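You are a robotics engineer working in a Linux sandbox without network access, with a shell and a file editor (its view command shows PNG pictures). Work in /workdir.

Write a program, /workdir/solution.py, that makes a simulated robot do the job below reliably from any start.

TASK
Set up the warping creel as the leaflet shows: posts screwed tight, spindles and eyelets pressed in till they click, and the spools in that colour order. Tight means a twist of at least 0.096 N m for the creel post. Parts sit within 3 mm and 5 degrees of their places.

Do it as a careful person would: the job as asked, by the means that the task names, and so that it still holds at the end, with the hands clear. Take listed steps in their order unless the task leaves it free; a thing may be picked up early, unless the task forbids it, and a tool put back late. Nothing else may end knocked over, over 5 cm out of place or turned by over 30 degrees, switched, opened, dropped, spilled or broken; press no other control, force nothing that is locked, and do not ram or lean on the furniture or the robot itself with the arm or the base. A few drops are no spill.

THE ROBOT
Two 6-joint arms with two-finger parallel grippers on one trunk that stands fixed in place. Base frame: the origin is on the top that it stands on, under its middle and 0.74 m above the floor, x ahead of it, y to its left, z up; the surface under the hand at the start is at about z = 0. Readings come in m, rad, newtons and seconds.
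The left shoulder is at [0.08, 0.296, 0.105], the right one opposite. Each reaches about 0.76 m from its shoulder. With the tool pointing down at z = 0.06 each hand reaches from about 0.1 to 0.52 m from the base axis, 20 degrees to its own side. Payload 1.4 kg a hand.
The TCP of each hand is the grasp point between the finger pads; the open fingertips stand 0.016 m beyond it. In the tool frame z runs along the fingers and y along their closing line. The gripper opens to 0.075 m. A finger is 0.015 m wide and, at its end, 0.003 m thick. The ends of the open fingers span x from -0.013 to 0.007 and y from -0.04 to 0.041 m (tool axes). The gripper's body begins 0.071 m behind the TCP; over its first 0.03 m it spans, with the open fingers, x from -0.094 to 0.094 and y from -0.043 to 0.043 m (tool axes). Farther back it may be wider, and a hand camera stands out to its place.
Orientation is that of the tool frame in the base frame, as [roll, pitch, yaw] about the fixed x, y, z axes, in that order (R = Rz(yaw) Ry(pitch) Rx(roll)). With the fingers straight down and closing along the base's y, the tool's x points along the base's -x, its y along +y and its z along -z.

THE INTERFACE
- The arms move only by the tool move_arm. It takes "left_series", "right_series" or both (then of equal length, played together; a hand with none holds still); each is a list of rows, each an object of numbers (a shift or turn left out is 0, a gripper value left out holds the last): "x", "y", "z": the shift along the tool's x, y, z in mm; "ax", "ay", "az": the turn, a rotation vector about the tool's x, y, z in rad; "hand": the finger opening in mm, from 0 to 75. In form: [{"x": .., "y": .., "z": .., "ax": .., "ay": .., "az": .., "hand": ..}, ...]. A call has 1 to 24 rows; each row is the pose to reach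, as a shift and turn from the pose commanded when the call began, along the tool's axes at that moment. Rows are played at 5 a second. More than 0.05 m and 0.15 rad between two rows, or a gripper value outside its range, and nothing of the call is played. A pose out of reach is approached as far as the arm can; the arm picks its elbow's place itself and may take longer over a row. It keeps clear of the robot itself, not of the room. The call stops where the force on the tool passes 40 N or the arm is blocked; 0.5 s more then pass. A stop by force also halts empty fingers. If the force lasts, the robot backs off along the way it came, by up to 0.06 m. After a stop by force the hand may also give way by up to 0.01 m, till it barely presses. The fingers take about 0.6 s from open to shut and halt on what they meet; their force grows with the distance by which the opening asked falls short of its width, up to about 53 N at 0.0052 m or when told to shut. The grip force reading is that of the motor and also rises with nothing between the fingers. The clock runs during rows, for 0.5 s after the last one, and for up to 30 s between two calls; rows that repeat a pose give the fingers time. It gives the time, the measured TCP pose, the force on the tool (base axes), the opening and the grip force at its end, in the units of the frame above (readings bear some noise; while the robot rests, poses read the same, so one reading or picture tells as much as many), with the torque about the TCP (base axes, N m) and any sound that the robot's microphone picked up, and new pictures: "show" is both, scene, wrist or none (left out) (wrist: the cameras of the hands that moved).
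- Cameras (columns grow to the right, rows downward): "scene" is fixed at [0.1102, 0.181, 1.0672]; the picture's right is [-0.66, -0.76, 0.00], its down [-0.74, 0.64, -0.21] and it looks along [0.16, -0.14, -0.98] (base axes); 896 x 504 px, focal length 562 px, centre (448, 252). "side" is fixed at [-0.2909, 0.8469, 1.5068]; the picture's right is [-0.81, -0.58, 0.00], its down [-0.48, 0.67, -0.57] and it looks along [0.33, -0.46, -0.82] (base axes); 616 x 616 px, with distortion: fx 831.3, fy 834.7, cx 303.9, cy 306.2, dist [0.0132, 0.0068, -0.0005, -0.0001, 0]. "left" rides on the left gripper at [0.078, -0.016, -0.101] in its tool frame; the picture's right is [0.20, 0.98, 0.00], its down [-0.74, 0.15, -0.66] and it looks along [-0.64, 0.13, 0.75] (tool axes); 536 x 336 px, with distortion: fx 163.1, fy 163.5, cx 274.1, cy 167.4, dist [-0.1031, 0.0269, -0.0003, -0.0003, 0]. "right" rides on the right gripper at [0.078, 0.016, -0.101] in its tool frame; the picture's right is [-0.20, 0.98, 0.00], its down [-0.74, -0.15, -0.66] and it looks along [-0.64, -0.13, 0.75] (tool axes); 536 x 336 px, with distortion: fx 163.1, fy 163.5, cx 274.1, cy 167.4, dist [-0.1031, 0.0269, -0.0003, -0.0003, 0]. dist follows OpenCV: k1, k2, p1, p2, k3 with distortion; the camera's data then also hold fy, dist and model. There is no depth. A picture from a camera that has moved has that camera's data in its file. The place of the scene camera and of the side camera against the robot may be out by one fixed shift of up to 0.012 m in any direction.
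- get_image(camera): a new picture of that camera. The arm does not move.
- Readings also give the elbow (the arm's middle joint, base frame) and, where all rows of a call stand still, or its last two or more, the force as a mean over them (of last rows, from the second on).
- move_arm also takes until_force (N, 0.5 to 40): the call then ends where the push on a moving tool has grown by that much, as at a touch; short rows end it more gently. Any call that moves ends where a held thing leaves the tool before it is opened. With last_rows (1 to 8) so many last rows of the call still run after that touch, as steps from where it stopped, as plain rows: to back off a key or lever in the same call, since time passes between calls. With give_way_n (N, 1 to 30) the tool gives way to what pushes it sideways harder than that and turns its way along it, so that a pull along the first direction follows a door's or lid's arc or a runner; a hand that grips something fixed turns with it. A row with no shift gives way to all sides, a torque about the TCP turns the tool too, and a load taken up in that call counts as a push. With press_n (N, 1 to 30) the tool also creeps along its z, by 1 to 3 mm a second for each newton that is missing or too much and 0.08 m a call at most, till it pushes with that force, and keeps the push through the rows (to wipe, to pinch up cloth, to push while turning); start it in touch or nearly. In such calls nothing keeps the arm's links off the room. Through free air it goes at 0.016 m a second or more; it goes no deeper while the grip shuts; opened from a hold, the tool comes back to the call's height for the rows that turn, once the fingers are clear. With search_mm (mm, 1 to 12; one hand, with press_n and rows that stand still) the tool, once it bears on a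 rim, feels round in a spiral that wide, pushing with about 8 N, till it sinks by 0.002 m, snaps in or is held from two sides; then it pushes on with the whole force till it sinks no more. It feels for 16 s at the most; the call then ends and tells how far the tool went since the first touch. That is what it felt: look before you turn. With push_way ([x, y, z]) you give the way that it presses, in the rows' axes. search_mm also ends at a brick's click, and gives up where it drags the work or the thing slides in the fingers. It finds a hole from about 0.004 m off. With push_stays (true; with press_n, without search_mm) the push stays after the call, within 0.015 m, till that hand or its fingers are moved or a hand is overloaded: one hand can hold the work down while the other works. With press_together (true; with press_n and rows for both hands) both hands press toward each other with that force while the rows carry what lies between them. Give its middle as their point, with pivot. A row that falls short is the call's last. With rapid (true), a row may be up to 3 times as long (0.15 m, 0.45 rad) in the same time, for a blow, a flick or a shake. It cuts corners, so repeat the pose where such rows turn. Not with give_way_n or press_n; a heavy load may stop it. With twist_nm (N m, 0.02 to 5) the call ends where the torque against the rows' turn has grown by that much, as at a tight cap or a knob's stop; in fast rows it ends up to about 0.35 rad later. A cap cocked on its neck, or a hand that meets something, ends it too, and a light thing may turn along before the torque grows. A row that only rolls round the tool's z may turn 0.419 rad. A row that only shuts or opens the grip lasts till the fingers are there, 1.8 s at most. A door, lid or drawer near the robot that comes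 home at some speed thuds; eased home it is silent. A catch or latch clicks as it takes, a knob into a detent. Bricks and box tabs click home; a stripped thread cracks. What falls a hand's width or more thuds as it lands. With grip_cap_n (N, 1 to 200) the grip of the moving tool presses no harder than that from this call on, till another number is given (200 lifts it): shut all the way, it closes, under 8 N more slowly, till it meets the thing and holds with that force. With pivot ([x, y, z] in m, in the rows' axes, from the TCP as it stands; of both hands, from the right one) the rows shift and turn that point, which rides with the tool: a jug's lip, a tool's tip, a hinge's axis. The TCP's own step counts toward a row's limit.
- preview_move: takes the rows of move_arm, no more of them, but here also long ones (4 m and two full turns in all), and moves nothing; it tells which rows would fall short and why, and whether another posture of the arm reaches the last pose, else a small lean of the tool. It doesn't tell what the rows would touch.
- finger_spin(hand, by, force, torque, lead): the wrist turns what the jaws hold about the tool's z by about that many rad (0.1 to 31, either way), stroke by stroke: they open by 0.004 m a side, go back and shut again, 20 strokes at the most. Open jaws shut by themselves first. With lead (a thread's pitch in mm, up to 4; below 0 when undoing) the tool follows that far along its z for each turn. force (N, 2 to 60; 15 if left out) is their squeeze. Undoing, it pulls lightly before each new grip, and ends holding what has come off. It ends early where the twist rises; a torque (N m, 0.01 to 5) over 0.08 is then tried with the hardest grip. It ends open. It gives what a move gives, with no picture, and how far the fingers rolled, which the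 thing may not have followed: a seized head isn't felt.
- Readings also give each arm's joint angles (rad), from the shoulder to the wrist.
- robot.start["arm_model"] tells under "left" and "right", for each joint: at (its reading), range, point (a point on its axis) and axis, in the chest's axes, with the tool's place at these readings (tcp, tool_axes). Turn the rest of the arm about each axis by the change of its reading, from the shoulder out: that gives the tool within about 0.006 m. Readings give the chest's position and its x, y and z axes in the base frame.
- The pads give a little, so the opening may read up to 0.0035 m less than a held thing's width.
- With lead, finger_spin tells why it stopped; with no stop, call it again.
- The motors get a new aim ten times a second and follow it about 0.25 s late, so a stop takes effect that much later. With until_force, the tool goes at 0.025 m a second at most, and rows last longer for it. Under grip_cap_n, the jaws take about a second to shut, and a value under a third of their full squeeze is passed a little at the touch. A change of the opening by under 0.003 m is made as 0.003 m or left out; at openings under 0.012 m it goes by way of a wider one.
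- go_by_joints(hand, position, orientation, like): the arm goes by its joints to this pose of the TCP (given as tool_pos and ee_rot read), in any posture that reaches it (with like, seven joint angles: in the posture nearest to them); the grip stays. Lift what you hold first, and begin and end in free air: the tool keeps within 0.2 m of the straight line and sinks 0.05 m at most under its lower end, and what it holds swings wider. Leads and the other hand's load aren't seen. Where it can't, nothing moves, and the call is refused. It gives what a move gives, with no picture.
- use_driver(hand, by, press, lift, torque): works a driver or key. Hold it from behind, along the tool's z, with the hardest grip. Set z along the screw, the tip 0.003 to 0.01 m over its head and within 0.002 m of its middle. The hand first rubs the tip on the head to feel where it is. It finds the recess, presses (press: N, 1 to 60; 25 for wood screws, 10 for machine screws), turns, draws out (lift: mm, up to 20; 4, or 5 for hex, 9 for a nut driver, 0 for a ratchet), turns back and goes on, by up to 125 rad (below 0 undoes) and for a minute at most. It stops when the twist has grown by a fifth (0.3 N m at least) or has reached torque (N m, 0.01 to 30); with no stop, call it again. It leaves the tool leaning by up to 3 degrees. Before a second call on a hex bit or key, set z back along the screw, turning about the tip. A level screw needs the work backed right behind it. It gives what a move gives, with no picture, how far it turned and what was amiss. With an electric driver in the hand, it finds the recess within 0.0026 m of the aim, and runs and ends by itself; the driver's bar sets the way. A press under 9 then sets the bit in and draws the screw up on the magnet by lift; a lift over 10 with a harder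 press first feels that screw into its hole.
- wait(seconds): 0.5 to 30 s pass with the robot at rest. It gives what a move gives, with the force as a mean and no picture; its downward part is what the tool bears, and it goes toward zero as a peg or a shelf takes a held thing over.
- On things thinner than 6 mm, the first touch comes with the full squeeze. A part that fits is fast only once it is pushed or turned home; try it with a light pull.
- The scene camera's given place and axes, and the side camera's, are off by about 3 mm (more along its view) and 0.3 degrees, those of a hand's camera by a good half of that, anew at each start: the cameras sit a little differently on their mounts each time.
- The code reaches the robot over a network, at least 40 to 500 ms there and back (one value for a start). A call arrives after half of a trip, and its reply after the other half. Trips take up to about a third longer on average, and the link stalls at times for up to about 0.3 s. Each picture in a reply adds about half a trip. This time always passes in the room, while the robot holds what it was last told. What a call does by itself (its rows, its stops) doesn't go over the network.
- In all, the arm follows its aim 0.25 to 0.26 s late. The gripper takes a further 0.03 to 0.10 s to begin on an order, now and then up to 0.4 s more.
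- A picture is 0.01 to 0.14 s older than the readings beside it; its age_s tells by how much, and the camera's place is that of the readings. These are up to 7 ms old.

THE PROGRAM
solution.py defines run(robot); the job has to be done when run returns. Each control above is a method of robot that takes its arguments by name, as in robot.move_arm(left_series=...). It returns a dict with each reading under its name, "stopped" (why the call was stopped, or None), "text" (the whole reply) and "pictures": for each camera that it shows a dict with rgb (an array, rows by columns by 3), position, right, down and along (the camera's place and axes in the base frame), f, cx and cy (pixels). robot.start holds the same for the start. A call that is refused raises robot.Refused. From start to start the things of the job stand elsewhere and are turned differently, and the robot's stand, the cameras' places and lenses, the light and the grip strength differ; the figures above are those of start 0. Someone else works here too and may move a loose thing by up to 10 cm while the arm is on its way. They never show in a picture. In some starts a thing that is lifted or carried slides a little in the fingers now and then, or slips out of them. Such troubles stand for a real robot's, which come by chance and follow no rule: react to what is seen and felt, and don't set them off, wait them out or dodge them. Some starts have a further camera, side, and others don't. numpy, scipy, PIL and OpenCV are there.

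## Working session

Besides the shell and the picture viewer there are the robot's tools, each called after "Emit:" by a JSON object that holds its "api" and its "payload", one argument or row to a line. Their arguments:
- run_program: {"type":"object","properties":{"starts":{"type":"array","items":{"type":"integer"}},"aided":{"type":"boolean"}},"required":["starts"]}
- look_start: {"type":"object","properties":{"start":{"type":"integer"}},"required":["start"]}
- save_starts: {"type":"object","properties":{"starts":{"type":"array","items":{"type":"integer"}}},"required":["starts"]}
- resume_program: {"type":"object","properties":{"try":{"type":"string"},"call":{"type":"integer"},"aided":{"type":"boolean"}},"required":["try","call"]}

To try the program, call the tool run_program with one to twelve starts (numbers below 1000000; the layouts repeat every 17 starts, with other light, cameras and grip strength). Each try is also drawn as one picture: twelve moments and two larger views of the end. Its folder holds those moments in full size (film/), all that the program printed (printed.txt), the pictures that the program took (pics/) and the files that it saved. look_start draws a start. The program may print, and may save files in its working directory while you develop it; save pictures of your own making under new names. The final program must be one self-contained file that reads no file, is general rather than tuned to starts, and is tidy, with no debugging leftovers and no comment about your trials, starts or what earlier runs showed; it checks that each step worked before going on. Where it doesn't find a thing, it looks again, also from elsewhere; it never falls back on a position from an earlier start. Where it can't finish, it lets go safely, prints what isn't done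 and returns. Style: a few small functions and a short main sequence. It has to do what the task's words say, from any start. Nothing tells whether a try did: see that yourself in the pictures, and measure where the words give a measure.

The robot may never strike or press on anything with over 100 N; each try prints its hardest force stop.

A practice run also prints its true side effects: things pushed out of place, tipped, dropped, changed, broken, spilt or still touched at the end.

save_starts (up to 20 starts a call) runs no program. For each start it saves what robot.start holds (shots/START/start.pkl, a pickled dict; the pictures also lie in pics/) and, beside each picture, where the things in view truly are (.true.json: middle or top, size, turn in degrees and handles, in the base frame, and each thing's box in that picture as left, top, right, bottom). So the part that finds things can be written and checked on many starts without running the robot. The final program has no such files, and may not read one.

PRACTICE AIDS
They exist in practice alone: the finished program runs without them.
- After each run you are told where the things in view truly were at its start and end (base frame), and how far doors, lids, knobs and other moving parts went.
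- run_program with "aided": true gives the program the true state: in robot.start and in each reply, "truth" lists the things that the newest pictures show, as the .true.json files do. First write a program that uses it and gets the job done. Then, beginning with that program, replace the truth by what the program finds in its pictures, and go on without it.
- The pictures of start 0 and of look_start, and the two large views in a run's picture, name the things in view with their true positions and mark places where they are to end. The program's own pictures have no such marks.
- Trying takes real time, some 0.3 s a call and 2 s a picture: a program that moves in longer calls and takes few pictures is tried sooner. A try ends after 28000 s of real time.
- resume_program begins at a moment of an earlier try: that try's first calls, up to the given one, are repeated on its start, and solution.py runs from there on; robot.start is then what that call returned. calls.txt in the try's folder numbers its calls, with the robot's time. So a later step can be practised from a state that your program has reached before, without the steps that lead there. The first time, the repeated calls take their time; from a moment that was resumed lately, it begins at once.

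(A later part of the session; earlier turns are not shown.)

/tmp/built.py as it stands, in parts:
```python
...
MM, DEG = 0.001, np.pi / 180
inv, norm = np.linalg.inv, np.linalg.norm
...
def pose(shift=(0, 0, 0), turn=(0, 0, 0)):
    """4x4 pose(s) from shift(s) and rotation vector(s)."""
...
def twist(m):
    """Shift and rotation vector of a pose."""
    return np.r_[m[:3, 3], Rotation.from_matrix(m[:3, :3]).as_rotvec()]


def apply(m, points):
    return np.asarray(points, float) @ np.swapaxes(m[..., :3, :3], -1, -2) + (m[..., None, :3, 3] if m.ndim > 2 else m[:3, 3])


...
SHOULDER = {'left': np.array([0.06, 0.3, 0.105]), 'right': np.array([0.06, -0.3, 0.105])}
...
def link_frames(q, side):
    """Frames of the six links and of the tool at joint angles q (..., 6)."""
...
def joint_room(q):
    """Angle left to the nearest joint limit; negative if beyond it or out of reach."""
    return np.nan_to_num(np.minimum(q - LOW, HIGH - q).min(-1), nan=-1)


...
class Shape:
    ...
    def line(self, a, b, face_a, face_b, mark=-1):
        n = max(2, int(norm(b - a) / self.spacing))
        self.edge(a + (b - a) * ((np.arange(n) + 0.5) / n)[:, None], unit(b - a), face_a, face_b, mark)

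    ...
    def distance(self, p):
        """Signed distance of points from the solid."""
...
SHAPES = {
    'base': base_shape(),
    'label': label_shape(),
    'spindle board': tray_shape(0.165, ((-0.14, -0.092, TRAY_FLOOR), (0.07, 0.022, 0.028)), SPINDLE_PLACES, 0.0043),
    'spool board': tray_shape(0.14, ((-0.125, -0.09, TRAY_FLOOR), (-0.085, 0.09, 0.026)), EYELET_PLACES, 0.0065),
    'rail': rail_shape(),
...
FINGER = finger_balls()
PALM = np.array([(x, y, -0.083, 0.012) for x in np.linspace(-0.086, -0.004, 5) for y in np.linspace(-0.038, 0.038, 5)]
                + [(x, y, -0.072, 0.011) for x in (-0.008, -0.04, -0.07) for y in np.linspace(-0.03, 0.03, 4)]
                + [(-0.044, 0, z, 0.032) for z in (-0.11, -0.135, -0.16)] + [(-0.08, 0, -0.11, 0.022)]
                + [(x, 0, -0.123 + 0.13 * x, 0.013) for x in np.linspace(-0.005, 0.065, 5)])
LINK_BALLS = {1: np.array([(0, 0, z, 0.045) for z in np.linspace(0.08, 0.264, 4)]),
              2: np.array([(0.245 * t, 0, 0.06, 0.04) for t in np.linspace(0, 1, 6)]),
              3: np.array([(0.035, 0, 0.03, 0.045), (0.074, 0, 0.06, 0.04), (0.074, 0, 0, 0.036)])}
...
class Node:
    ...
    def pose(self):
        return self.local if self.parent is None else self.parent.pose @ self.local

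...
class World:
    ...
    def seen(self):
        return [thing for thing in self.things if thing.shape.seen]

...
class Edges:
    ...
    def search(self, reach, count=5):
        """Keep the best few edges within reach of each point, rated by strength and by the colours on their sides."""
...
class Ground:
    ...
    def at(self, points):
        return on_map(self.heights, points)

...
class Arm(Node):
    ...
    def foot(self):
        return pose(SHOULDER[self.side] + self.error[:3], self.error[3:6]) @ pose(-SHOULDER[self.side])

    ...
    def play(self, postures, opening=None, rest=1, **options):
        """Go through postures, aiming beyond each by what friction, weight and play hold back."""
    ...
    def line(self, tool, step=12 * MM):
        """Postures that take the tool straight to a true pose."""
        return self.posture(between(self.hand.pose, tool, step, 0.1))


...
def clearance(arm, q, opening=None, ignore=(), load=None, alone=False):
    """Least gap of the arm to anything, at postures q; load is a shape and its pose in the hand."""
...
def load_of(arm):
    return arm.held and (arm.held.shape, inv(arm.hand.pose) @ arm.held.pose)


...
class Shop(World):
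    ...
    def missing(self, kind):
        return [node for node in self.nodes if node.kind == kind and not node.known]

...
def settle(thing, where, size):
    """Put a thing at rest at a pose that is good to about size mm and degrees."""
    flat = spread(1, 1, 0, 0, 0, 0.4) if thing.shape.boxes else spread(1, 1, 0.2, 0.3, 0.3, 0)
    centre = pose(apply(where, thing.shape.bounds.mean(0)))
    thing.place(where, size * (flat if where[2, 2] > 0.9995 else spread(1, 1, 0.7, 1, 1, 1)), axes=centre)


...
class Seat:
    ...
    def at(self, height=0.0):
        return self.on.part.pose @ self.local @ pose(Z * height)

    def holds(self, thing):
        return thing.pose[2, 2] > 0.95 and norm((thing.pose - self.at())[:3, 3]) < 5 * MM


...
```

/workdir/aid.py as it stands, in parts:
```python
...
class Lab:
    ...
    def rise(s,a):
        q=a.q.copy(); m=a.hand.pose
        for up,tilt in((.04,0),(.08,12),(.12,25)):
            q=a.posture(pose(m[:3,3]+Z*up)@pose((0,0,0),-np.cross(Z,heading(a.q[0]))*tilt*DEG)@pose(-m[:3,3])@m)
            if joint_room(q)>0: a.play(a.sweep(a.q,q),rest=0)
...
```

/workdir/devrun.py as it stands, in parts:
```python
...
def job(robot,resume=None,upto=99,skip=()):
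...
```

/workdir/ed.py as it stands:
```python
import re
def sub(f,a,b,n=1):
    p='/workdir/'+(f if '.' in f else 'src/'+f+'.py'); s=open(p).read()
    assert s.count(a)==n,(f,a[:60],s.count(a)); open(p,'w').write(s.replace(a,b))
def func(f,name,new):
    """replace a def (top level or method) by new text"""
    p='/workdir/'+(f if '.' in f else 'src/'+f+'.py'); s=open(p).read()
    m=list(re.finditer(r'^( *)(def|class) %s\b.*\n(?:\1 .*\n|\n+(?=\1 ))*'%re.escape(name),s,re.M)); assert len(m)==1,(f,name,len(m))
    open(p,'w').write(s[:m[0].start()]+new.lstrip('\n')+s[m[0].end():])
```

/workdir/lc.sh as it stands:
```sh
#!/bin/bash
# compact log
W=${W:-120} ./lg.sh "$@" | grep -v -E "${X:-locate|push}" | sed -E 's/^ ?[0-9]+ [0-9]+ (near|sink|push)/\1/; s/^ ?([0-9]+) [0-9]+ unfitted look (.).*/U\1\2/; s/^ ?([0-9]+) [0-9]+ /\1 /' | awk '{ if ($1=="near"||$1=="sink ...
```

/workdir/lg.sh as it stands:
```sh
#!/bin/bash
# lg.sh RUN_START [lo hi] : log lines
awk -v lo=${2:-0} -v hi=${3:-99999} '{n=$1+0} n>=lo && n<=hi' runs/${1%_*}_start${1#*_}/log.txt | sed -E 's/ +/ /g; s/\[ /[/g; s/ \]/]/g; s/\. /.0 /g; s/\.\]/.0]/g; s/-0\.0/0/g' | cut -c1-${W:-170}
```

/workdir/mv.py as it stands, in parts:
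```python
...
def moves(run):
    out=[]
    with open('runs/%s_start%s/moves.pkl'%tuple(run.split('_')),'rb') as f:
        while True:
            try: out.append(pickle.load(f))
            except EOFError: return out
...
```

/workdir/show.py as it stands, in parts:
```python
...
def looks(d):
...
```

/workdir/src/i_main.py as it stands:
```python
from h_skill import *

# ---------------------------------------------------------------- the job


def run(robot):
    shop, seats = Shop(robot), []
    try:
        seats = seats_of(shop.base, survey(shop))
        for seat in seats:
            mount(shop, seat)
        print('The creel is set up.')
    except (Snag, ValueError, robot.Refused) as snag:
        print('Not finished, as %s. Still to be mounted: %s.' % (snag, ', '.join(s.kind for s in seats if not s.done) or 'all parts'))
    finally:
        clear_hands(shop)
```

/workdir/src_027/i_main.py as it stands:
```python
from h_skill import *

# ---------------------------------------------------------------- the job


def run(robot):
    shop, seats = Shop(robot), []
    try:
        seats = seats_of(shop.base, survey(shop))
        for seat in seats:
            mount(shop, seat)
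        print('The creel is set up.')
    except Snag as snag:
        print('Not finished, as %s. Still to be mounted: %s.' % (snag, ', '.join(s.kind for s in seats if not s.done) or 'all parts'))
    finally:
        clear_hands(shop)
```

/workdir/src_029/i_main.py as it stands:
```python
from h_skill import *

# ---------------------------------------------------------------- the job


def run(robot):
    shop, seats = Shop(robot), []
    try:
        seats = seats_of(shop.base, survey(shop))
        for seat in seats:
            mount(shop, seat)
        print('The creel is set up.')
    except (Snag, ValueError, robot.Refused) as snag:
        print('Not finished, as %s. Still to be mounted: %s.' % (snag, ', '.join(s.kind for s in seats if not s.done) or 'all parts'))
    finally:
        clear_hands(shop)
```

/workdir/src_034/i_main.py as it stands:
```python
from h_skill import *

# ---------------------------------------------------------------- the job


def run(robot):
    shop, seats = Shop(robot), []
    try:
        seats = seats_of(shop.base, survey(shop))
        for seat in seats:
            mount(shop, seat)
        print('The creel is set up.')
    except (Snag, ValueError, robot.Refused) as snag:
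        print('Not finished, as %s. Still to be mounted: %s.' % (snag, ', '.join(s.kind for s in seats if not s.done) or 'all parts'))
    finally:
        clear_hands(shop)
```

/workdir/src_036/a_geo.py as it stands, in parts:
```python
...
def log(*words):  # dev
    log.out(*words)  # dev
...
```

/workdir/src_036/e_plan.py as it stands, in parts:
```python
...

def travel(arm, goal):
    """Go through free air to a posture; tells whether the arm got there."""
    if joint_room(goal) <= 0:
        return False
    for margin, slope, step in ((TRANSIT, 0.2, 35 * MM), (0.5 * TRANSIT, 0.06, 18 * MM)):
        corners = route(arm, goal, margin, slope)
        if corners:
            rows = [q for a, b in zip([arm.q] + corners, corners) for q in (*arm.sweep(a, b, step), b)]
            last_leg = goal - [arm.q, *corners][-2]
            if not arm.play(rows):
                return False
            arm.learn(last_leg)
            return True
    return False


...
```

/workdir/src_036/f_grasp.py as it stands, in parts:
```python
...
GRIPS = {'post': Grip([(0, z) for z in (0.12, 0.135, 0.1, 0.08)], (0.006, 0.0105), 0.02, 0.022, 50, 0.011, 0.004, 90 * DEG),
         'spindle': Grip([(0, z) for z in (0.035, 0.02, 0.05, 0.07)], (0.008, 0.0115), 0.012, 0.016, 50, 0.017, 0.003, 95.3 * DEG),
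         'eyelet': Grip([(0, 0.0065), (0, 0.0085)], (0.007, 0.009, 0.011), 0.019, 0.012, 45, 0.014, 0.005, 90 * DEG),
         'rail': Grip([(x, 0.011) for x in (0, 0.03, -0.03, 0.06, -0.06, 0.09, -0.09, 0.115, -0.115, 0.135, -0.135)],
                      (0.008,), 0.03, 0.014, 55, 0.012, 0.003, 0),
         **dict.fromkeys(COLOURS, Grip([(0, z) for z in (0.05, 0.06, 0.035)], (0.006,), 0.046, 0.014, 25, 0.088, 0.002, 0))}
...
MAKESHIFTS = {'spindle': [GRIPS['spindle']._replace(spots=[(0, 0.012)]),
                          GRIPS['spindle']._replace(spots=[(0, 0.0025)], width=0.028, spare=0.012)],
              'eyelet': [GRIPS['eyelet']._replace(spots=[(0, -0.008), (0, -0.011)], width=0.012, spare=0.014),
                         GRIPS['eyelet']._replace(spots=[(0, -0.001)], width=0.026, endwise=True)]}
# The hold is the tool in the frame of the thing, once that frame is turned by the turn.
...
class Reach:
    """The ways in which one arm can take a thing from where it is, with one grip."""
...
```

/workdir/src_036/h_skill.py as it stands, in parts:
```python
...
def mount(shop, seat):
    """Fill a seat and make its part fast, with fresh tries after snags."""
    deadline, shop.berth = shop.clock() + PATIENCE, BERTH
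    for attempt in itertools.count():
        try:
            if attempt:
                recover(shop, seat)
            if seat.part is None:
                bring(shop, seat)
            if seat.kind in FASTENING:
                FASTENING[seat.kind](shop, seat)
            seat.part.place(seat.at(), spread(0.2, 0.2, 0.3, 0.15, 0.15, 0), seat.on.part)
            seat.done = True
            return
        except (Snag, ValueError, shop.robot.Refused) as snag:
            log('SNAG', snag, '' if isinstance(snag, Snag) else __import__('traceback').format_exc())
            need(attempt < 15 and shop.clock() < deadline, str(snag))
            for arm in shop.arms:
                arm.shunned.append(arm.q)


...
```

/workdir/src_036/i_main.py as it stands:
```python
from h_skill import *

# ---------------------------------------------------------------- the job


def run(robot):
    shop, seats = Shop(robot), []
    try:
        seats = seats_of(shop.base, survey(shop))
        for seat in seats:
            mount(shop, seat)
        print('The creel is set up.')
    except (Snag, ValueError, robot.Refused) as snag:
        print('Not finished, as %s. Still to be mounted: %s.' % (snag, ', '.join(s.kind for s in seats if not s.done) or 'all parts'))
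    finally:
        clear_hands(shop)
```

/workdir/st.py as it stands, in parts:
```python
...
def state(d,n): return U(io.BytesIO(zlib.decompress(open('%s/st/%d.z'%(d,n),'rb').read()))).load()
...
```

```bash
cd /workdir; cat > t25.py <<'E'
import sys,glob; sys.path[:0]=['/workdir/src']
from mv import *
import re
def gaps(q,side):
    fr=link_frames(q,side); hb=np.vstack([PALM,[0.086, -0.017 if side == 'left' else 0.017, -0.11, 0.018]]); 
    c=apply(fr[-1],hb[:,:3]); foot=SHAPES['foot']; sh=SHOULDER[side]*[1,1,0]
    g=foot.distance(c-sh)-hb[:,3]
    l3=apply(fr[3],LINK_BALLS[3][:,:3]); g3=foot.distance(l3-sh)-LINK_BALLS[3][:,3]
    fb=np.vstack([FINGER+[0,.015,0,0],FINGER*[1,-1,1,1]-[0,.015,0,0]]); gf=foot.distance(apply(fr[-1],fb[:,:3])-sh)-fb[:,3]
    return g.min(-1),g.argmin(-1),g3.min(-1),gf.min(-1),c[np.arange(len(q)),g.argmin(-1)]-sh
for run in ('036_95','036_85','034_82'):
    M={m['n']:m for m in moves(run)}
    ns=[(int(l.split()[0]),l) for l in open('runs/%s_start%s/log.txt'%tuple(run.split('_'))) if "robot's body" in l]
    for n,l in ns[:2]:
        m=M[n]; r=int(re.search(r'row (\d+)',l).group(1))
        qs=np.array([m['q'],m['aims'][r-1]]); g,i,g3,gf,at=gaps(qs,m['side']); print(run,n,g/MM,i,g3/MM,gf/MM,at[0]/MM)
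rows=[]
for d in sorted(glob.glob('runs/03[2-6]_start*')):
    run=d[5:8]+'_'+d.split('start')[1]
    try: M=moves(run)
    except Exception as e: continue
    for m in M:
        if m['ok']:
            a=np.nan_to_num(m['aims']); g,i,g3,gf,at=gaps(a,m['side']); k=g.argmin(); rows.append((g[k]/MM,i[k],g3.min()/MM,gf.min()/MM,run,m['n'],at[k]/MM,a[k]))
rows.sort(key=lambda r:r[0]); seen=set()
for r in rows[:400]:
    key=(r[4],r[5]//15)
    if key not in seen: seen.add(key); print('%.1f %d %.1f %.1f'%r[:4],*r[4:])
print(sorted(r[2] for r in rows)[:10])
E
python t25.py | head -60
```

```text
036_95 384 [11.59 14.9 ] [0 0] [40.63 44.88] [19.71 19.03] [ 47.83 -71.94  55.86]
036_95 390 [11.39 18.51] [0 1] [40.97 50.6 ] [18.95 16.46] [ 46.86 -72.61  55.88]
036_85 258 [16.34 16.  ] [45 46] [45.54 42.89] [51.31 50.84] [ 20.12 -83.97  94.45]
036_85 424 [9.04 8.96] [45 45] [33.86 30.77] [58.47 57.48] [ 33.5  -71.59  92.88]
034_82 848 [37.55 36.27] [15 46] [55.42 54.7 ] [12.03 12.08] [ -32.72 -101.4   112.09]
6.7 45 39.3 55.5 036_85 422 [ 31.11 -70.13 107.26] [-0.68 -0.82  1.09  0.8  -0.4  -0.58]
6.8 46 116.4 50.3 036_85 347 [ 51.17  63.79 153.59] [ 0.41 -0.01  0.8   1.11  0.03  0.44]
8.1 46 110.5 30.9 036_85 269 [ 57.43 -60.02 165.17] [-0.22 -0.    0.77  1.28 -0.28 -0.38]
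8.9 0 26.1 16.9 036_84 410 [ 75.42 -19.38  70.21] [-0.37 -0.47  1.14  1.04 -0.63  1.36]
9.3 39 4.1 39.2 034_79 267 [ 93.18  25.1  176.97] [ 0.28 -0.97  1.25  0.73  0.18  0.91]
9.6 0 40.0 19.1 036_95 381 [ 48.63 -71.16  53.59] [-1.4  -0.12  1.12  1.12 -0.96  0.96]
9.6 0 31.5 18.3 036_84 288 [ 75.46 -22.11  51.74] [-0.49 -0.29  1.16  1.02 -0.74  1.15]
9.8 46 111.1 31.5 036_85 270 [ 57.91 -61.97 159.04] [-0.22  0.    0.78  1.25 -0.27 -0.39]
10.8 39 7.5 47.3 036_96 438 [ 82.86  34.14 192.76] [ 0.35 -1.04  1.21  0.79 -0.6  -1.23]
11.4 0 40.8 18.8 036_95 452 [ 46.55 -72.75  55.93] [-1.43 -0.11  1.11  1.15 -0.96  0.92]
11.4 0 41.2 18.7 036_95 419 [ 46.48 -72.91  55.98] [-1.43 -0.11  1.11  1.15 -0.96  0.92]
11.6 46 95.3 32.3 036_85 435 [ 12.36  85.76 141.38] [ 0.66 -0.11  0.86  1.14  0.2   0.72]
12.8 45 26.1 36.0 036_95 363 [68.99 45.71 75.89] [ 0.99 -0.82  1.21  0.63 -0.44 -0.58]
12.9 39 7.8 41.0 036_96 255 [ 97.8   19.79 178.67] [ 0.21 -0.95  1.24  0.73  0.12  0.85]
13.0 4 49.9 17.1 034_78 327 [46.6  90.67 57.55] [ 1.3  -0.18  1.07  1.11  0.81 -0.88]
14.4 46 135.5 33.1 036_95 993 [ 43.01  78.37 143.37] [ 1.    0.    0.74  1.01 -0.02 -0.09]
15.2 46 58.5 83.7 034_74 889 [ 15.45 -88.89  85.74] [-0.81 -0.67  1.11  0.53  0.02 -0.25]
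16.8 46 27.9 39.3 036_96 253 [ 29.43  86.97 107.59] [ 0.23 -0.99  1.11  0.86  0.15  0.86]
17.2 46 36.5 124.3 034_75 497 [  70.04 -126.25   41.9 ] [-0.94 -0.84  1.35 -0.08 -0.38 -0.19]
17.4 45 42.4 63.4 034_78 472 [  31.39 -130.76   51.95] [-1.43 -0.45  1.08  0.98 -1.23 -1.61]
17.9 46 54.4 47.9 034_78 776 [80.98 45.51 52.72] [ 0.84 -0.6   1.16  0.52 -0.54 -0.68]
17.9 46 109.4 64.4 034_78 371 [ 59.89  71.04 114.97] [ 1.26 -0.26  0.88  0.78 -0.05 -0.17]
18.2 45 44.0 68.1 036_95 578 [  35.18 -134.46   47.74] [-1.4  -0.47  1.11  0.87 -1.22 -1.52]
18.4 4 55.6 18.5 034_78 330 [42.99 97.3  63.37] [ 1.34 -0.16  1.03  1.17  0.79 -0.83]
18.8 39 15.1 44.8 036_95 336 [ 89.87 -46.81 189.76] [-0.53 -0.89  1.17  0.84 -0.86 -1.  ]
19.2 45 26.6 42.8 036_95 316 [ 68.22 -57.47 103.18] [-0.54 -0.92  1.06  0.97 -0.92 -1.01]
22.0 24 36.3 39.3 034_78 285 [ 89.23  17.66 149.65] [-0.42 -0.75  0.98  1.15 -0.99 -1.34]
22.1 45 43.9 65.7 036_95 562 [  34.28 -131.14   58.52] [-1.39 -0.49  1.07  0.95 -1.21 -1.53]
22.9 46 123.2 112.6 034_82 1181 [ 49.11 -77.23 186.92] [-0.96 -1.05  0.77  0.76 -0.73 -0.3 ]
22.9 46 128.8 112.6 034_82 1185 [ 49.11 -77.23 186.92] [-0.96 -1.05  0.77  0.76 -0.73 -0.3 ]
22.9 39 18.9 48.1 034_79 423 [ 75.12  66.33 198.91] [ 0.71 -0.99  1.18  0.73 -0.2  -0.9 ]
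23.4 45 40.3 43.4 036_95 311 [ 67.87 -64.14 111.55] [-0.57 -0.9   1.03  0.99 -0.91 -1.04]
23.6 45 45.5 66.4 036_95 550 [  33.64 -132.44   59.36] [-1.39 -0.48  1.07  0.96 -1.21 -1.53]
23.6 45 20.8 83.0 034_82 384 [93.47 -5.59 79.  ] [-0.04 -1.05  1.26  0.43 -0.62 -0.38]
23.7 0 69.7 32.4 036_85 864 [ 21.98 -90.09 126.63] [-1.61 -0.31  0.91  1.2  -0.57  1.98]
24.0 45 46.1 67.5 036_95 529 [  33.65 -133.36   58.96] [-1.39 -0.48  1.07  0.94 -1.21 -1.51]
24.3 14 73.1 19.1 034_78 388 [-60.37 116.82  62.68] [ 2.33 -0.18  1.08  0.73  0.59 -1.28]
25.0 46 45.3 104.0 034_80 284 [62.47 78.07 82.56] [ 0.92 -1.01  1.18  0.35  0.45  0.32]
25.0 46 45.3 104.0 034_80 288 [62.47 78.07 82.56] [ 0.92 -1.01  1.18  0.35  0.45  0.32]
25.1 45 51.0 49.7 034_78 408 [  59.36 -132.99   54.77] [-1.09 -0.31  1.    1.19 -1.02 -1.94]
25.2 46 103.3 77.2 036_85 534 [ 43.56 -90.25 150.81] [-0.43 -0.32  0.81  1.02 -0.08 -0.42]
25.7 20 33.6 23.0 036_91 885 [ 74.96 -57.83  84.42] [-0.46 -0.56  1.11  0.95  0.64  1.55]
25.9 46 69.1 115.1 036_85 135 [ 98.24  22.49 167.48] [ 0.58 -0.78  0.81  0.67  0.2  -0.31]
26.2 36 97.4 9.1 036_86 225 [-70.   125.43  49.13] [ 2.1   0.04  0.9   1.04  0.41 -0.97]
26.5 4 43.7 22.1 036_91 873 [ 84.32 -44.89  92.34] [-0.73 -0.51  1.08  0.94  0.08 -1.85]
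26.7 46 60.3 111.9 034_76 143 [79.89 62.97 95.92] [ 1.43 -0.7   1.26 -0.05  1.19 -0.5 ]
26.7 46 60.3 111.9 034_76 166 [79.89 62.97 95.92] [ 1.43 -0.7   1.26 -0.05  1.19 -0.5 ]
27.1 46 52.1 112.3 036_94 136 [79.5  63.99 91.59] [ 0.79 -1.01  1.16  0.35 -0.11 -0.27]
27.2 19 51.1 36.8 034_78 314 [ 75.69  59.36 143.51] [ 1.28 -0.31  0.97  1.31  0.82 -0.91]
27.2 46 25.0 61.6 034_83 444 [92.43 43.29 46.18] [ 0.8  -0.7   1.15  0.86  1.41  1.27]
27.5 46 56.9 74.0 036_92 349 [  79.68 -127.19   48.71] [-1.21 -0.28  0.93  1.26 -1.36 -1.76]
27.6 20 65.4 35.0 034_73 346 [ 88.42  38.86 108.63] [-0.15 -0.1   1.01  1.11 -0.59  0.87]
27.7 0 72.5 42.2 036_86 349 [  65.69 -127.2    57.71] [-1.47 -0.11  1.05  0.77 -1.09  1.43]
27.8 20 76.2 36.1 034_82 852 [-21.44 -94.43 158.62] [-2.14 -0.45  0.84  1.25 -0.27  0.97]
28.4 20 66.2 36.3 034_73 344 [ 88.92  39.68 112.23] [-0.15 -0.12  1.    1.12 -0.6   0.87]Exception ignored on flushing sys.stdout:
BrokenPipeError: [Errno 32] Broken pipe
```

```bash
cd /workdir; export OMP_NUM_THREADS=1; cat > t26.py <<'E'
from st import *
import f_grasp,time
d='runs/036_start86'
for n in (771,783,799,822,854,893):
    s=state(d,n); L={r['n']:r for r in looks(d)}
    rec=L[n]
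    e=[t for t in s.things if t.kind=='eyelet' and t.parent is None]
    if not e:
        e=s.missing('eyelet')[0]
        p=[p for k,p,tr,ta,par in L[min(k for k in L if k>n)]['things'] if k=='eyelet' and p[2,3]<.05][0]
        settle(e,p,1)
    else: e=e[0]
    e.tries=0
    for a in s.arms: a.shunned=[]
    print(n,e.pose[:3,3]/MM,e.pose[:3,2]*10,(inv(s['spool board'].pose)@e.pose)[:3,3]/MM)
    for name,g in (('std',GRIPS['eyelet']),('tail',MAKESHIFTS['eyelet'][0]),('end',MAKESHIFTS['eyelet'][1]),('end+',MAKESHIFTS['eyelet'][1]._replace(spots=[(x,-0.001) for x in (0,.003,-.003,.005,-.005)])),
          ('end++',MAKESHIFTS['eyelet'][1]._replace(reaches=(0.007,0.009,0.011,0.013),spots=[(x,-0.001) for x in (0,.003,-.003,.005,-.005)]))):
        o=[]
        for a in s.arms:
            r=Reach(a,e,g); p=r.picks; i=p[0].argmax(); o.append('%s %.1f open %.0f %s'%(a.side,p[0][i],p[2]/MM,twist(r.holds[i])[:3]/MM))
        print('  ',name,o)
E
python t26.py
```

```text
771 [177.2 -16.1  19. ] [-9.3  3.1  1.8] [-111.6   98.9   19. ]
   std ['left -inf open 31 [-2.2  0.  -0.8]', 'right -inf open 31 [-2.2  0.  -0.8]']
   tail ['left -inf open 26 [ -2.2   0.  -15.3]', 'right -inf open 26 [ -2.2   0.  -15.3]']
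   end ['left -inf open 38 [-3. -7. -1.]', 'right -inf open 38 [-3. -7. -1.]']
   end+ ['left -inf open 38 [-3. -7. -1.]', 'right -inf open 38 [-3. -7. -1.]']
   end++ ['left -inf open 38 [-3. -7. -1.]', 'right -inf open 38 [-3. -7. -1.]']
783 [176.8 -15.7  19.8] [-9.2  3.   2.6] [-112.1   99.2   19.8]
   std ['left -inf open 31 [-2.2  0.  -0.8]', 'right -inf open 31 [-2.2  0.  -0.8]']
   tail ['left -inf open 26 [ -2.2   0.  -15.3]', 'right -inf open 26 [ -2.2   0.  -15.3]']
   end ['left -inf open 38 [-3. -7. -1.]', 'right -inf open 38 [-3. -7. -1.]']
   end+ ['left -inf open 38 [-3. -7. -1.]', 'right -inf open 38 [-3. -7. -1.]']
   end++ ['left -inf open 38 [-3. -7. -1.]', 'right -inf open 38 [-3. -7. -1.]']
799 [177.2 -15.9  19.4] [-9.5  3.   1. ] [-111.5   99.1   19.4]
   std ['left -inf open 31 [-2.2  0.  -0.8]', 'right -inf open 31 [-2.2  0.  -0.8]']
   tail ['left -inf open 26 [ -2.2   0.  -15.3]', 'right -inf open 26 [ -2.2   0.  -15.3]']
   end ['left -inf open 38 [-3. -7. -1.]', 'right -inf open 38 [-3. -7. -1.]']
   end+ ['left -inf open 38 [-3. -7. -1.]', 'right -inf open 38 [-3. -7. -1.]']
   end++ ['left -inf open 38 [-3. -7. -1.]', 'right -inf open 38 [-3. -7. -1.]']
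822 [179.8 -17.1  19.4] [-9.5  2.6  1.9] [-110.9  107.    19.4]
   std ['left 1.1 open 24 [ 9.3  0.  15.1]', 'right 1.1 open 24 [ 7.3  0.  17.3]']
   tail ['left 0.1 open 16 [8.  0.  0.1]', 'right 0.0 open 16 [-11.    0.   -5.1]']
   end ['left -inf open 38 [-3. -7. -1.]', 'right -2.2 open 30 [ -3. -11.  -1.]']
   end+ ['left -inf open 38 [-3. -7. -1.]', 'right 2.5 open 38 [  2. -11.  -1.]']
   end++ ['left -inf open 38 [-3. -7. -1.]', 'right 2.5 open 38 [  2. -11.  -1.]']
854 [181.1 -26.   18.2] [-9.7  2.2  0.3] [-110.1   98.8   18.2]
   std ['left -inf open 31 [-2.2  0.  -0.8]', 'right -inf open 31 [-2.2  0.  -0.8]']
   tail ['left -inf open 26 [ -2.2   0.  -15.3]', 'right -inf open 26 [ -2.2   0.  -15.3]']
   end ['left -inf open 38 [-3. -7. -1.]', 'right -inf open 38 [-3. -7. -1.]']
   end+ ['left -inf open 38 [-3. -7. -1.]', 'right -1.5 open 30 [ 2. -9. -1.]']
   end++ ['left -inf open 38 [-3. -7. -1.]', 'right -1.5 open 30 [ 2. -9. -1.]']
893 [181.3 -25.4  19.4] [-9.9  1.7  0.1] [-110.1   99.6   19.4]
   std ['left -inf open 31 [-2.2  0.  -0.8]', 'right -inf open 31 [-2.2  0.  -0.8]']
   tail ['left -inf open 26 [ -2.2   0.  -15.3]', 'right -inf open 26 [ -2.2   0.  -15.3]']
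   end ['left -inf open 38 [-3. -7. -1.]', 'right -inf open 38 [-3. -7. -1.]']
   end+ ['left -inf open 38 [-3. -7. -1.]', 'right 1.7 open 38 [ 2. -9. -1.]']
   end++ ['left -inf open 38 [-3. -7. -1.]', 'right 1.7 open 38 [ 2. -9. -1.]']
```

```bash
cd /workdir; cat > e8.py <<'E'
from ed import *
sub('e_plan','''def travel(arm, goal):''','''def rise(arm):
    """Raise the hand a little if that is free, to get it away from what has stopped it."""
    q = np.vstack([arm.q, arm.line(pose(0.025 * Z) @ arm.hand.pose)])
    gaps = clearance(arm, np.nan_to_num(q), load=load_of(arm))
    if (joint_room(q[1:]) > 0).all() and gaps.min() > min(gaps[0], 6 * MM) - 2 * MM:
        arm.play(q[1:])


def travel(arm, goal):''')
sub('e_plan','''            if not arm.play(rows):
                return False
''','''            if not arm.play(rows):
                rise(arm)
                return False
''')
sub('f_grasp',"_replace(spots=[(0, -0.001)], width=0.026, endwise=True)","_replace(spots=[(x, -0.001) for x in (0, 0.004, -0.004)], width=0.026, endwise=True)")
sub('h_skill',"attempt < 15 and","attempt < 24 and")
E
python e8.py; cat stub.py; grep CHECKPOINT runs/036_start95/log.txt | head -6; grep CHECKPOINT runs/036_start86/log.txt | tail -3
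```

```text
import sys; sys.path[:0]=['/workdir']
import devrun
def run(robot): devrun.job(robot)
  27  107 CHECKPOINT s cpu 53
 132  394 CHECKPOINT 0 cpu 70
 231  648 CHECKPOINT 1 cpu 85
 279  741 CHECKPOINT 2 cpu 97
 355  874 CHECKPOINT 3 cpu 114
 467 1035 CHECKPOINT 4 cpu 143
 705 1598 CHECKPOINT 12 cpu 206
 766 1725 CHECKPOINT 13 cpu 229
 975 2295 CHECKPOINT 14 cpu 400
```

```bash
cd /workdir; cat > solution.py <<'E'
import sys; sys.path[:0]=['/workdir']
import devrun
def run(robot): devrun.job(robot, resume='036_start95/ck3.pkl', upto=6)
E
sed -n 350,358p runs/036_start95/calls.txt | cut -c1-150
```

```text
350 868.8 s move_arm
351 869.8 s move_arm
352 870.8 s move_arm
353 872.2 s move_arm
354 873.6 s move_arm
355 873.7 s get_image
356 878.9 s move_arm
357 879.0 s get_image
358 884.7 s move_arm
```

Emit:
{"api": "resume_program", "payload": {
  "try": "036_start95",
  "call": 355,
  "aided": true
}}

```text
start 95: the program ran to its end; ended at 1116 s after 118 calls; force stops 0; side effects: none; picture: runs/037_start95/film.png
truly, at the start (base frame, m): warp spool middle [0.287, -0.081, 0.044], turned 3.0 degrees; warp spool middle [0.217, 0.035, 0.044], turned -90.0 degrees; warp spool middle [0.31, 0.064, 0.044], turned 31.0 degrees; warp spool middle [0.206, -0.054, 0.044], turned -168.0 degrees; guide rail middle [0.257, 0.676, 0.018], turned 0.0 degrees; creel spindle middle [0.202, 0.827, 0.011], turned -151.0 degrees; creel spindle middle [0.216, 0.725, 0.016], turned 32.0 degrees; creel spindle middle [0.119, 0.475, 0.015], turned -33.0 degrees; creel spindle middle [0.365, 0.49, 0.017], turned -49.0 degrees; creel post middle [0.302, 0.54, 0.104], turned -90.0 degrees; creel post middle [0.302, 0.61, 0.104], turned -90.0 degrees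; guide eyelet middle [0.177, 0.089, 0.019], turned -120.0 degrees; guide eyelet middle [0.168, 0.041, 0.017], turned -31.0 degrees; guide eyelet middle [0.312, 0.003, 0.018], turned -26.0 degrees; guide eyelet middle [0.144, -0.109, 0.02], turned 85.0 degrees; towel middle [0.361, -0.262, 0.02], its own corners [[0.415, -0.348, 0.001], [0.41, -0.25, 0.001], [0.322, -0.195, 0.001], [0.294, -0.266, 0.001]], 17% lying open
truly, at the end (base frame, m): warp spool middle [0.287, -0.081, 0.044], turned 3.0 degrees; warp spool middle [0.217, 0.035, 0.044], turned -90.0 degrees; warp spool middle [0.31, 0.064, 0.044], turned 31.0 degrees; warp spool middle [0.206, -0.054, 0.044], turned -168.0 degrees; guide rail middle [0.257, 0.676, 0.018], turned 0.0 degrees; creel spindle middle [0.241, 0.398, 0.072], turned 74.0 degrees; creel spindle middle [0.244, 0.2, 0.072], turned -180.0 degrees; creel spindle middle [0.243, 0.266, 0.072], turned -159.0 degrees; creel spindle middle [0.242, 0.332, 0.072], turned -40.0 degrees; creel post middle [0.241, 0.441, 0.109], turned -85.0 degrees; creel post middle [0.245, 0.157, 0.109], turned -176.0 degrees; guide eyelet middle [0.177, 0.089, 0.019], turned -120.0 degrees; guide eyelet middle [0.168, 0.041, 0.017], turned -31.0 degrees; guide eyelet middle [0.312, 0.003, 0.018], turned -26.0 degrees; guide eyelet middle [0.144, -0.109, 0.02], turned 85.0 degrees; creel base middle [0.243, 0.299, 0.017], turned -89.0 degrees
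```

```bash
cd /workdir; W=200 C=260 ./lc.sh 037_95 355 480 | head -60
```

```text
359 spindle [118.1 479.6 15.9] left merit 13.3 [6.0 0.0 56.1 0 -115.0 0] 
363 reached [-0.4 -0.9 0.2] [1.4 -1.7 1.8]
364 gripped 10.9 [-1.2 -0.6 0 0.4 -0.4 -0.4]
372 slide [0.0 0 0.0 0.0 0.0 0.0] 0.0
372 hover 0 0 [-2.6 3.7 36.6] in hand [-50.7 0.1 29.0 0.3 115.6 -0.3] | near [0.4 1.8 22.5] | near [-0.2 0.2 23.1]
376 hover 0 1 [-0.5 1.2 23.5] in hand [-50.6 0 28.7 0.2 115.5 -0.3] | near [0.0 0.4 22.4] | sink 5 [-0.1 0.1 13.3] [1.8 -2.4 3.1] | sink 11 [1.0 0.3 6.8] [-0.9 -1.7 1.8]
381 seen [0.7 0.7 7.3]
382 down [0.8 0.5 1.5] [-0.5 -2.2 0.4]
385 !! ["left hand out of reach, approached as far as the arm can: row 2 (row 2: the arm would meet the robot's body; short by 0.009 m and 0.0 rad)"]
386 seated [0 0.1 -0.8 -0.1 -0.3 0] 2
391 !! ["left hand out of reach, approached as far as the arm can: row 1 (row 1: the arm would meet the robot's body; short by 0.017 m and 0.017 rad)"]
400 press left lean 11 [0.0 3.5 5.5 0.0 -0.3 0.3]
403 !! ['heard: snap']
406 CHECKPOINT 4 cpu 16
410 spindle [214.8 727.7 16.4] left merit 10.6 [-10.3 0.0 29.1 0.0 75.0 0.0] rest
414 reached [-0.3 -0.1 0.6] [0.7 1.5 2.3]
415 gripped 10.9 [-0.5 0.2 -0.5 -0.3 0.1 0.3]
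428 spindle [31.7 700.6 10.1] left merit 14.3 [7.7 0.0 44.1 0 -125.0 0] 
433 reached [-0.5 0.3 0.6] [0.4 -0.2 1.2]
434 gripped 10.5 [-0.6 -0.5 0.3 0.1 0.1 0.1]
444 slide [0.0 0.0 0.0 0 0 0] 0.0
444 hover 0 0 [-0.4 3.1 34.5] in hand [-34.9 0.1 33.7 0.1 125.6 -0.1] | near [0.4 0.8 21.3]
447 hover 0 1 [0.4 1.5 21.5] in hand [-34.8 0.1 33.5 0.1 125.6 -0.2] | near [-0.1 0.0 22.5] | sink 5 [-0.2 0.3 11.8] [-1.3 -0.7 -0.3] | sink 11 [0.4 0.9 5.5] [-1.1 -1.1 1.1]
452 seen [0.5 0.6 5.4]
453 down [0.8 0.3 2.7] [-0.7 0.3 1.7]
457 seated [0.1 0.1 -1.5 -0.2 -0.4 0.0] 2
466 press left lean 10 [0.0 4.1 5.4 -1.0 0.3 -0.4]
469 !! ['heard: snap']
472 CHECKPOINT 5 cpu 40
472 ALL DONE
473 end cpu 40
```

```bash
cd /workdir; cat src/c_track.py
```

```text
from b_shape import *

# ---------------------------------------------------------------- the model of the work place


def spread(*values):
    """Standard deviations of a pose: three in mm, three in degrees."""
    return np.array(values) * np.repeat([MM, DEG], 3)


class Node:
    """A pose, given against a parent, whose uncertainty the world keeps; a thing if it has a kind."""

    def __init__(self, world, local=None, sigma=(0,) * 6, parent=None, kind=None):
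        self.world, self.parent, self.kind, self.shape = world, parent, kind, SHAPES.get(kind)
        self.known, self.local, self.trust, self.tries = local is not None, np.eye(4) if local is None else local, 0, 0
        self.slots = world.enrol(self, sigma)

    @property
    def pose(self):
        return self.local if self.parent is None else self.parent.pose @ self.local

    def shift(self, step):
        self.local = self.local @ pose(step[:3], step[3:])

    def sensitivity(self):
        """Twist of the node, in its own axes, for each of its unknowns."""
        return np.eye(6)

    def lineage(self):
        return [self] + (self.parent.lineage() if self.parent else [])

    def place(self, where, sigma, parent=None, axes=None):
        """Start anew at this pose in the world, now riding on parent; sigma holds about the frame axes."""
        self.parent, self.local = parent, where if parent is None else inv(parent.pose) @ where
        self.known, self.trust = True, 0
        self.world.forget(self, 0, np.zeros(6))
        self.world.doubt(self, sigma, where if axes is None else axes)


class World:
    """All nodes, with one covariance of their errors: a Kalman filter that is fed with edges from pictures."""

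    def __init__(self):
        self.nodes, self.cov = [], np.zeros((0, 0))

    @property
    def things(self):
        return [node for node in self.nodes if node.shape and node.known]

    @property
    def seen(self):
        return [thing for thing in self.things if thing.shape.seen]

    def enrol(self, node, sigma):
        start, n = len(self.cov), len(sigma)
        self.nodes.append(node)
        self.cov = np.pad(self.cov, (0, n))
        self.cov[start:, start:] = np.diag(np.square(sigma))
        return np.arange(start, start + n)

    def forget(self, node, keep, sigma):
        """Scale what is known of a node's error by keep and add fresh doubt."""
        self.cov[node.slots] *= keep
        self.cov[:, node.slots] *= keep
        self.cov[node.slots, node.slots] += np.square(sigma)

    def doubt(self, node, sigma, axes):
        """Add doubt about a node's pose that holds along and about the axes of a frame."""
        m = inv(node.pose) @ axes
        turn = m[:3, :3]
        root = np.block([[turn, np.cross(m[:3, 3], turn.T).T], [np.zeros((3, 3)), turn]]) * sigma
        self.cov[np.ix_(node.slots, node.slots)] += root @ root.T

    def jacobian(self, node, points, directions):
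        """How far points fixed to a node move along the directions, for each unknown."""
        rows = np.zeros((len(points), len(self.cov)))
        for link in node.lineage() if node else []:
            m = link.pose
            moment = np.cross(points - m[:3, 3], directions)
            rows[:, link.slots] = np.hstack([directions @ m[:3, :3], moment @ m[:3, :3]]) @ link.sensitivity()
        return rows

    def shift(self, step):
        for node in self.nodes:
            node.shift(step[node.slots])

    def cast(self, eye, rays, skin=0.0):
        """Distance and colour of the first thing that each ray meets."""
        with np.errstate(divide='ignore'):
            depth = np.where(rays[:, 2] < 0, -(eye[2] + skin) / rays[:, 2], np.inf)
        colour = np.where(depth < 0.9, COLOUR['table'], COLOUR['unknown'])
        for thing in self.seen:
            m = thing.pose
            start, ways = (eye - m[:3, 3]) @ m[:3, :3], rays @ m[:3, :3]
            entry = thing.shape.entry(start, ways, skin)
            nearer = entry < depth
            steel = start[2] + entry[nearer] * ways[nearer, 2] < thing.shape.steel_below
            colour[nearer], depth[nearer] = np.where(steel, COLOUR['steel'], thing.shape.colour), entry[nearer]
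        return depth, colour

    def state(self):
        return self.cov.copy(), [(node, dict(vars(node))) for node in self.nodes]

    def restore(self, state):
        self.cov = state[0].copy()
        for node, values in state[1]:
            vars(node).update(values)

    def descend(self, view, things, moved, widths):
        """From a first step on, move all nodes till the edges of the things lie on those in the view."""
        after = self.cov
        self.shift(moved)
        for width in widths:
            edges = Edges(self, view.follow(), things).search(int(2.5 * width + 1))
            for _ in range(4):
                points = edges.points()
                miss, trust = edges.match(edges.offsets(points), width)
                rows, weight = edges.jacobian(points), trust * edges.share / max(0.6 * width, 0.5) ** 2
                information = rows.T @ (rows * weight[:, None])
                after = np.linalg.solve(np.eye(len(moved)) + self.cov @ information, self.cov)
                step = after @ (rows.T @ (weight * miss) + information @ moved) - moved
                self.shift(step)
                view.follow()
                moved = moved + step
        self.cov = (after + after.T) / 2
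        return Edges(self, view, things).tally()

    def first_steps(self, view, things):
        """A few steps, drawn from the present doubt, that bring most edges near those in the view."""
        edges, (values, vectors) = Edges(self, view, things), np.linalg.eigh(self.cov)
        draws = np.random.default_rng(0).normal(size=(2500, len(values))) @ (1.4 * vectors * np.sqrt(np.maximum(values, 0))).T
        offsets = draws @ edges.jacobian(edges.points()).T
        doubt = np.sqrt(np.square(offsets).mean()) if offsets.size else 0
        if doubt < 2.5:
            return []
        edges.search(int(min(3 * doubt, 45)), 8)
        merit = np.array([edges.match(row, 0.3 * doubt)[1] @ edges.share for row in offsets])
        steps = []
        for _ in range(4):
            steps.append(draws[merit.argmax()])
            merit[np.square(offsets - offsets[merit.argmax()]).mean(1) < (0.4 * doubt) ** 2] = 0
        return steps

    def attempt(self, view, things):
        """The tally of the best fit that some first steps lead to, and the state that it would leave."""
        before, steps, tries = self.state(), self.first_steps(view, things), []
        for step in [np.zeros(len(self.cov))] + steps:
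            tries.append((self.descend(view, things, step, (6, 3, 1.5, 0.7) if steps else (3, 1.5, 0.7)), self.state()))
            self.restore(before)
        view.follow()
        return max(tries, key=lambda one: one[0].sum(0) @ [-0.2, 1])

    def fit(self, view, things, suspect=None):
        """Bring the model into line with a view, if it can be; gives for each thing its outline expected and shown.

        Things that the view doesn't show where they should be are given to suspect, which may add doubt for a second try."""
        before = self.state()
        tally, after = self.attempt(view, things)
        astray = tally @ [-0.3, 1] < -2
        if suspect and any([suspect(thing) for thing in itertools.compress(things, astray)]):
            second = self.attempt(view, things)
            if (second[0] - tally).sum(0) @ [-0.2, 1] > 5 and (second[0][astray] @ [-0.35, 1]).max() > 4.5:
                log('   rescued', [(t.kind, a, b) for t, a, b in zip(things, tally, second[0]) if a @ [-0.3, 1] < -2])
                tally, after = second
        view.fitted = np.maximum(tally @ [-0.3, 1], -2).sum() > 3
        self.restore(after if view.fitted else before)
        view.follow()
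        return dict(zip(things, tally))


class View:
    """One picture, taken by the camera at a node."""

    def __init__(self, picture, camera, mask=None):
        self.rgb, self.camera = picture['rgb'], camera
        self.log = np.log(self.rgb.astype(np.float32) + 12)
        self.focal = np.array([picture['f'], picture.get('fy', picture['f'])])
        self.centre = np.array([picture['cx'], picture['cy']]) - 0.5
        self.dist = np.array(picture.get('dist', np.zeros(5)), float)
        self.mask = np.zeros(self.rgb.shape[:2], np.uint8) if mask is None else mask
        self.pose, self.fitted = camera.pose, False

    def follow(self):
        if self.camera:
            self.pose = self.camera.pose
        return self

    @cached_property
    def cast(self):
        """The colour of the light, judged by the green table."""
        green = self.log[..., 1] > np.maximum(self.log[..., 0], self.log[..., 2]) + 0.03
        green = cv2.erode((green & (self.mask == 0)).astype(np.uint8), np.ones((9, 9))) > 0
        return np.median(self.log[green], 0) - LEVELS[COLOUR['table']] if green.sum() > 200 else np.zeros(3, np.float32)

    def balanced(self):
        return cv2.GaussianBlur(self.log, (0, 0), 0.8) - self.cast

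    def glare(self):
        """How nearly each pixel is washed out, from 0 to 1."""
        palest = cv2.GaussianBlur(self.rgb.min(2).astype(np.float32), (0, 0), 0.8)
        return np.clip((palest - max(np.percentile(palest, 99.9), 230)) / 25 + 1.3, 0, 1)

    def table(self):
        """The pixels that show bare table."""
        like = norm(chroma(self.balanced()) - TINTS[COLOUR['table']], axis=2) < 0.1
        return cv2.erode((like & (self.mask == 0)).astype(np.uint8), np.ones((3, 3)))

    def hide(self, balls):
        """Mask what these balls cover."""
        size = balls[:, 3] / norm(balls[:, :3] - self.pose[:3, 3], axis=1) * self.focal[0] * 1.05 + 2.5
        for pixel, radius in zip(self.project(balls[:, :3]), size):
            if np.abs(pixel).max() < 2000:
                cv2.circle(self.mask, tuple(np.rint(pixel).astype(int)), int(radius + 0.5), 1, -1)

    def project(self, points):
        local = (points - self.pose[:3, 3]) @ self.pose[:3, :3]
        depth = np.maximum(local[..., 2], 0.25 * norm(local, axis=-1) + 1e-9)
        x, y = local[..., 0] / depth, local[..., 1] / depth
        k1, k2, p1, p2, k3 = self.dist
        r = x * x + y * y
        gain = 1 + r * (k1 + r * (k2 + r * k3))
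        pixels = np.stack([x * gain + 2 * p1 * x * y + p2 * (r + 2 * x * x),
                           y * gain + p1 * (r + 2 * y * y) + 2 * p2 * x * y], -1) * self.focal + self.centre
        return np.where((local[..., 2] < depth)[..., None], -1e4, pixels)

    def rays(self, pixels):
        flat = ((pixels - self.centre) / self.focal).reshape(-1, 2)
        if flat.size:
            flat = cv2.undistortPointsIter(flat[:, None], np.eye(3), self.dist, None, None, (cv2.TERM_CRITERIA_COUNT, 25, 0))[:, 0]
        return unit(np.c_[flat, np.ones(len(flat))]) @ self.pose[:3, :3].T

    def sample(self, image, pixels, mode=cv2.INTER_LINEAR):
        out = np.zeros(pixels.shape[:-1] + image.shape[2:], image.dtype)
        if out.size:
            maps = pixels.astype(np.float32).reshape(len(pixels), -1, 2)
            out.flat = cv2.remap(image, maps[..., 0], maps[..., 1], mode, borderMode=cv2.BORDER_REPLICATE)
        return out

    def shows(self, pixels, border=3):
        size = np.array(self.rgb.shape[1::-1])
        inside = ((pixels >= border) & (pixels < size - border)).all(-1)
        column, row = np.moveaxis(np.clip(np.rint(pixels), 0, size - 1).astype(int), -1, 0)
        return inside & (self.mask[row, column] == 0)


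def chroma(log):
    """The part of a log colour that shade doesn't change."""
    return log - log.mean(-1, keepdims=True)


LEVELS = np.log(np.array(list(PALETTE.values()), np.float32) + 12)
TINTS = chroma(LEVELS)


class Edges:
    """The edge points of some things that a view should show, and the edges that it does show near them."""

    def __init__(self, world, view, things):
        self.world, self.view, self.things = world, view, things
        eye, rows, owner = view.pose[:3, 3], [], []
        for i, thing in enumerate(things):
            m = thing.pose
            local = thing.shape.edges_from(apply(inv(m), eye))
            ways = [way @ m[:3, :3].T for way in (local[:, 3:6], np.cross(local[:, 3:6], Z))]
            rows.append(np.hstack([local[:, :3], apply(m, local[:, :3]), *ways, local[:, 12:]]))
            owner += [i] * len(local)
        rows, owner = np.vstack(rows), np.array(owner, int)
        pixels = view.project(rows[:, 3:6])
        along = view.project(rows[:, 3:6] + MM * rows[:, 6:9]) - pixels
        keep = view.shows(pixels) & (norm(along, axis=1) > 0.08) & (norm(along, axis=1) < 9)
        sight = rows[keep, 3:6] - eye
        keep[keep] = world.cast(eye, unit(sight), 0.4 * MM)[0] > norm(sight, axis=1) - 0.2 * MM
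        self.local, self.owner, self.pixels = rows[keep, :3], owner[keep], pixels[keep]
        self.normal = unit(along[keep]) @ [[0, 1], [-1, 0]]
        self.mark = rows[keep, 12].astype(int)
        self.outward = np.sign(((view.project(rows[keep, 3:6] + MM * rows[keep, 9:12]) - self.pixels) * self.normal).sum(1))
        spacing = np.array([thing.shape.spacing for thing in things])[self.owner]
        self.length = norm(along[keep], axis=1) * spacing / MM
        self.share = np.clip(self.length / 6, 0.15, 1)

    def points(self):
        out = np.zeros_like(self.local)
        for i, thing in enumerate(self.things):
            out[self.owner == i] = apply(thing.pose, self.local[self.owner == i])
        return out

    def offsets(self, points):
        """How far across its edge each point now lies from where the search began, in pixels."""
        return ((self.view.project(points) - self.pixels) * self.normal).sum(1)

    def jacobian(self, points):
        slope = np.stack([self.offsets(points + 1e-5 * axis) for axis in (X, Y, Z)], 1)
        slope = (slope - self.offsets(points)[:, None]) / 1e-5
        rows = -self.world.jacobian(self.view.camera, points, slope)
        for i, thing in enumerate(self.things):
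            mine = self.owner == i
            rows[mine] += self.world.jacobian(thing, points[mine], slope[mine])
        return rows

    def search(self, reach, count=5):
        """Keep the best few edges within reach of each point, rated by strength and by the colours on their sides."""
        view, steps = self.view, np.arange(-reach - 2.5, reach + 2.6, 0.5)
        line = self.pixels[:, None] + steps[:, None] * self.normal[:, None]
        along = (self.normal @ [[0, 1], [-1, 0]])[:, None]
        profile = sum(view.sample(view.log, line + k * along) for k in (-0.8, 0, 0.8)) / 3
        value = np.exp(profile)
        strength = norm((value[:, 6:-4] - value[:, 4:-6]), axis=2)
        change = (profile[:, 8:-2] + profile[:, 10:] - profile[:, 2:-8] - profile[:, :-10]) / 2
        contrast = norm(profile[:, 7:-3] - profile[:, 3:-7], axis=2)
        rating = contrast ** 2 / (contrast ** 2 + 0.13 ** 2) * self.colour_match(change) * view.shows(line[:, 5:-5], 1)
        before, peak, after = strength[:, :-2], strength[:, 1:-1], strength[:, 2:]
        rating = np.where((peak > before) & (peak >= after), rating[:, 1:-1], 0)
        place = steps[6:-6] + 0.25 * (after - before) / np.maximum(2 * peak - before - after, 1e-6)
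        best = np.argsort(-rating, 1)[:, :count]
        self.found, self.rating = np.take_along_axis(place, best, 1), np.take_along_axis(rating, best, 1)
        return self

    def colour_match(self, change):
        eye = self.view.pose[:3, 3]
        sides = [self.world.cast(eye, self.view.rays(self.pixels + k * self.normal))[1] for k in (-1.2, 1.2)]
        for side, sign in zip(sides, (-1, 1)):
            inner = (self.mark >= 0) & (self.outward == -sign)
            side[inner] = self.mark[inner]
        wanted = TINTS[sides[1]] - TINTS[sides[0]]
        miss = norm(chroma(change) - wanted[:, None], axis=2) / (0.13 + 0.45 * norm(wanted, axis=1))[:, None]
        match = np.exp(-0.5 * miss ** 2)
        match[(sides[0] == COLOUR['unknown']) | (sides[1] == COLOUR['unknown'])] = 0.6
        hole = self.mark == COLOUR['hole']
        match[hole] = np.clip(change[hole].mean(2) * self.outward[hole, None] / 0.3, 0, 1)
        self.share = self.share * np.where((sides[0] == sides[1]) & ~hole, 0.5, 1)
        return match

    def match(self, offsets, width):
        """For each point the miss to its likeliest edge, and how far that edge is to be trusted."""
        miss = self.found - offsets[:, None]
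        trust = self.rating / (1 + (miss / np.reshape(width, (-1, 1))) ** 2) ** 2
        best = trust.argmax(1)[:, None]
        return np.take_along_axis(miss, best, 1)[:, 0], np.take_along_axis(trust, best, 1)[:, 0]

    def tally(self):
        """For each thing the length of outline that the view should show, and how much of it it does show."""
        trust = self.search(3).match(np.zeros(len(self.pixels)), 1.0)[1]
        return np.stack([np.bincount(self.owner, self.share * part, len(self.things)) for part in (1, trust)], 1)
```

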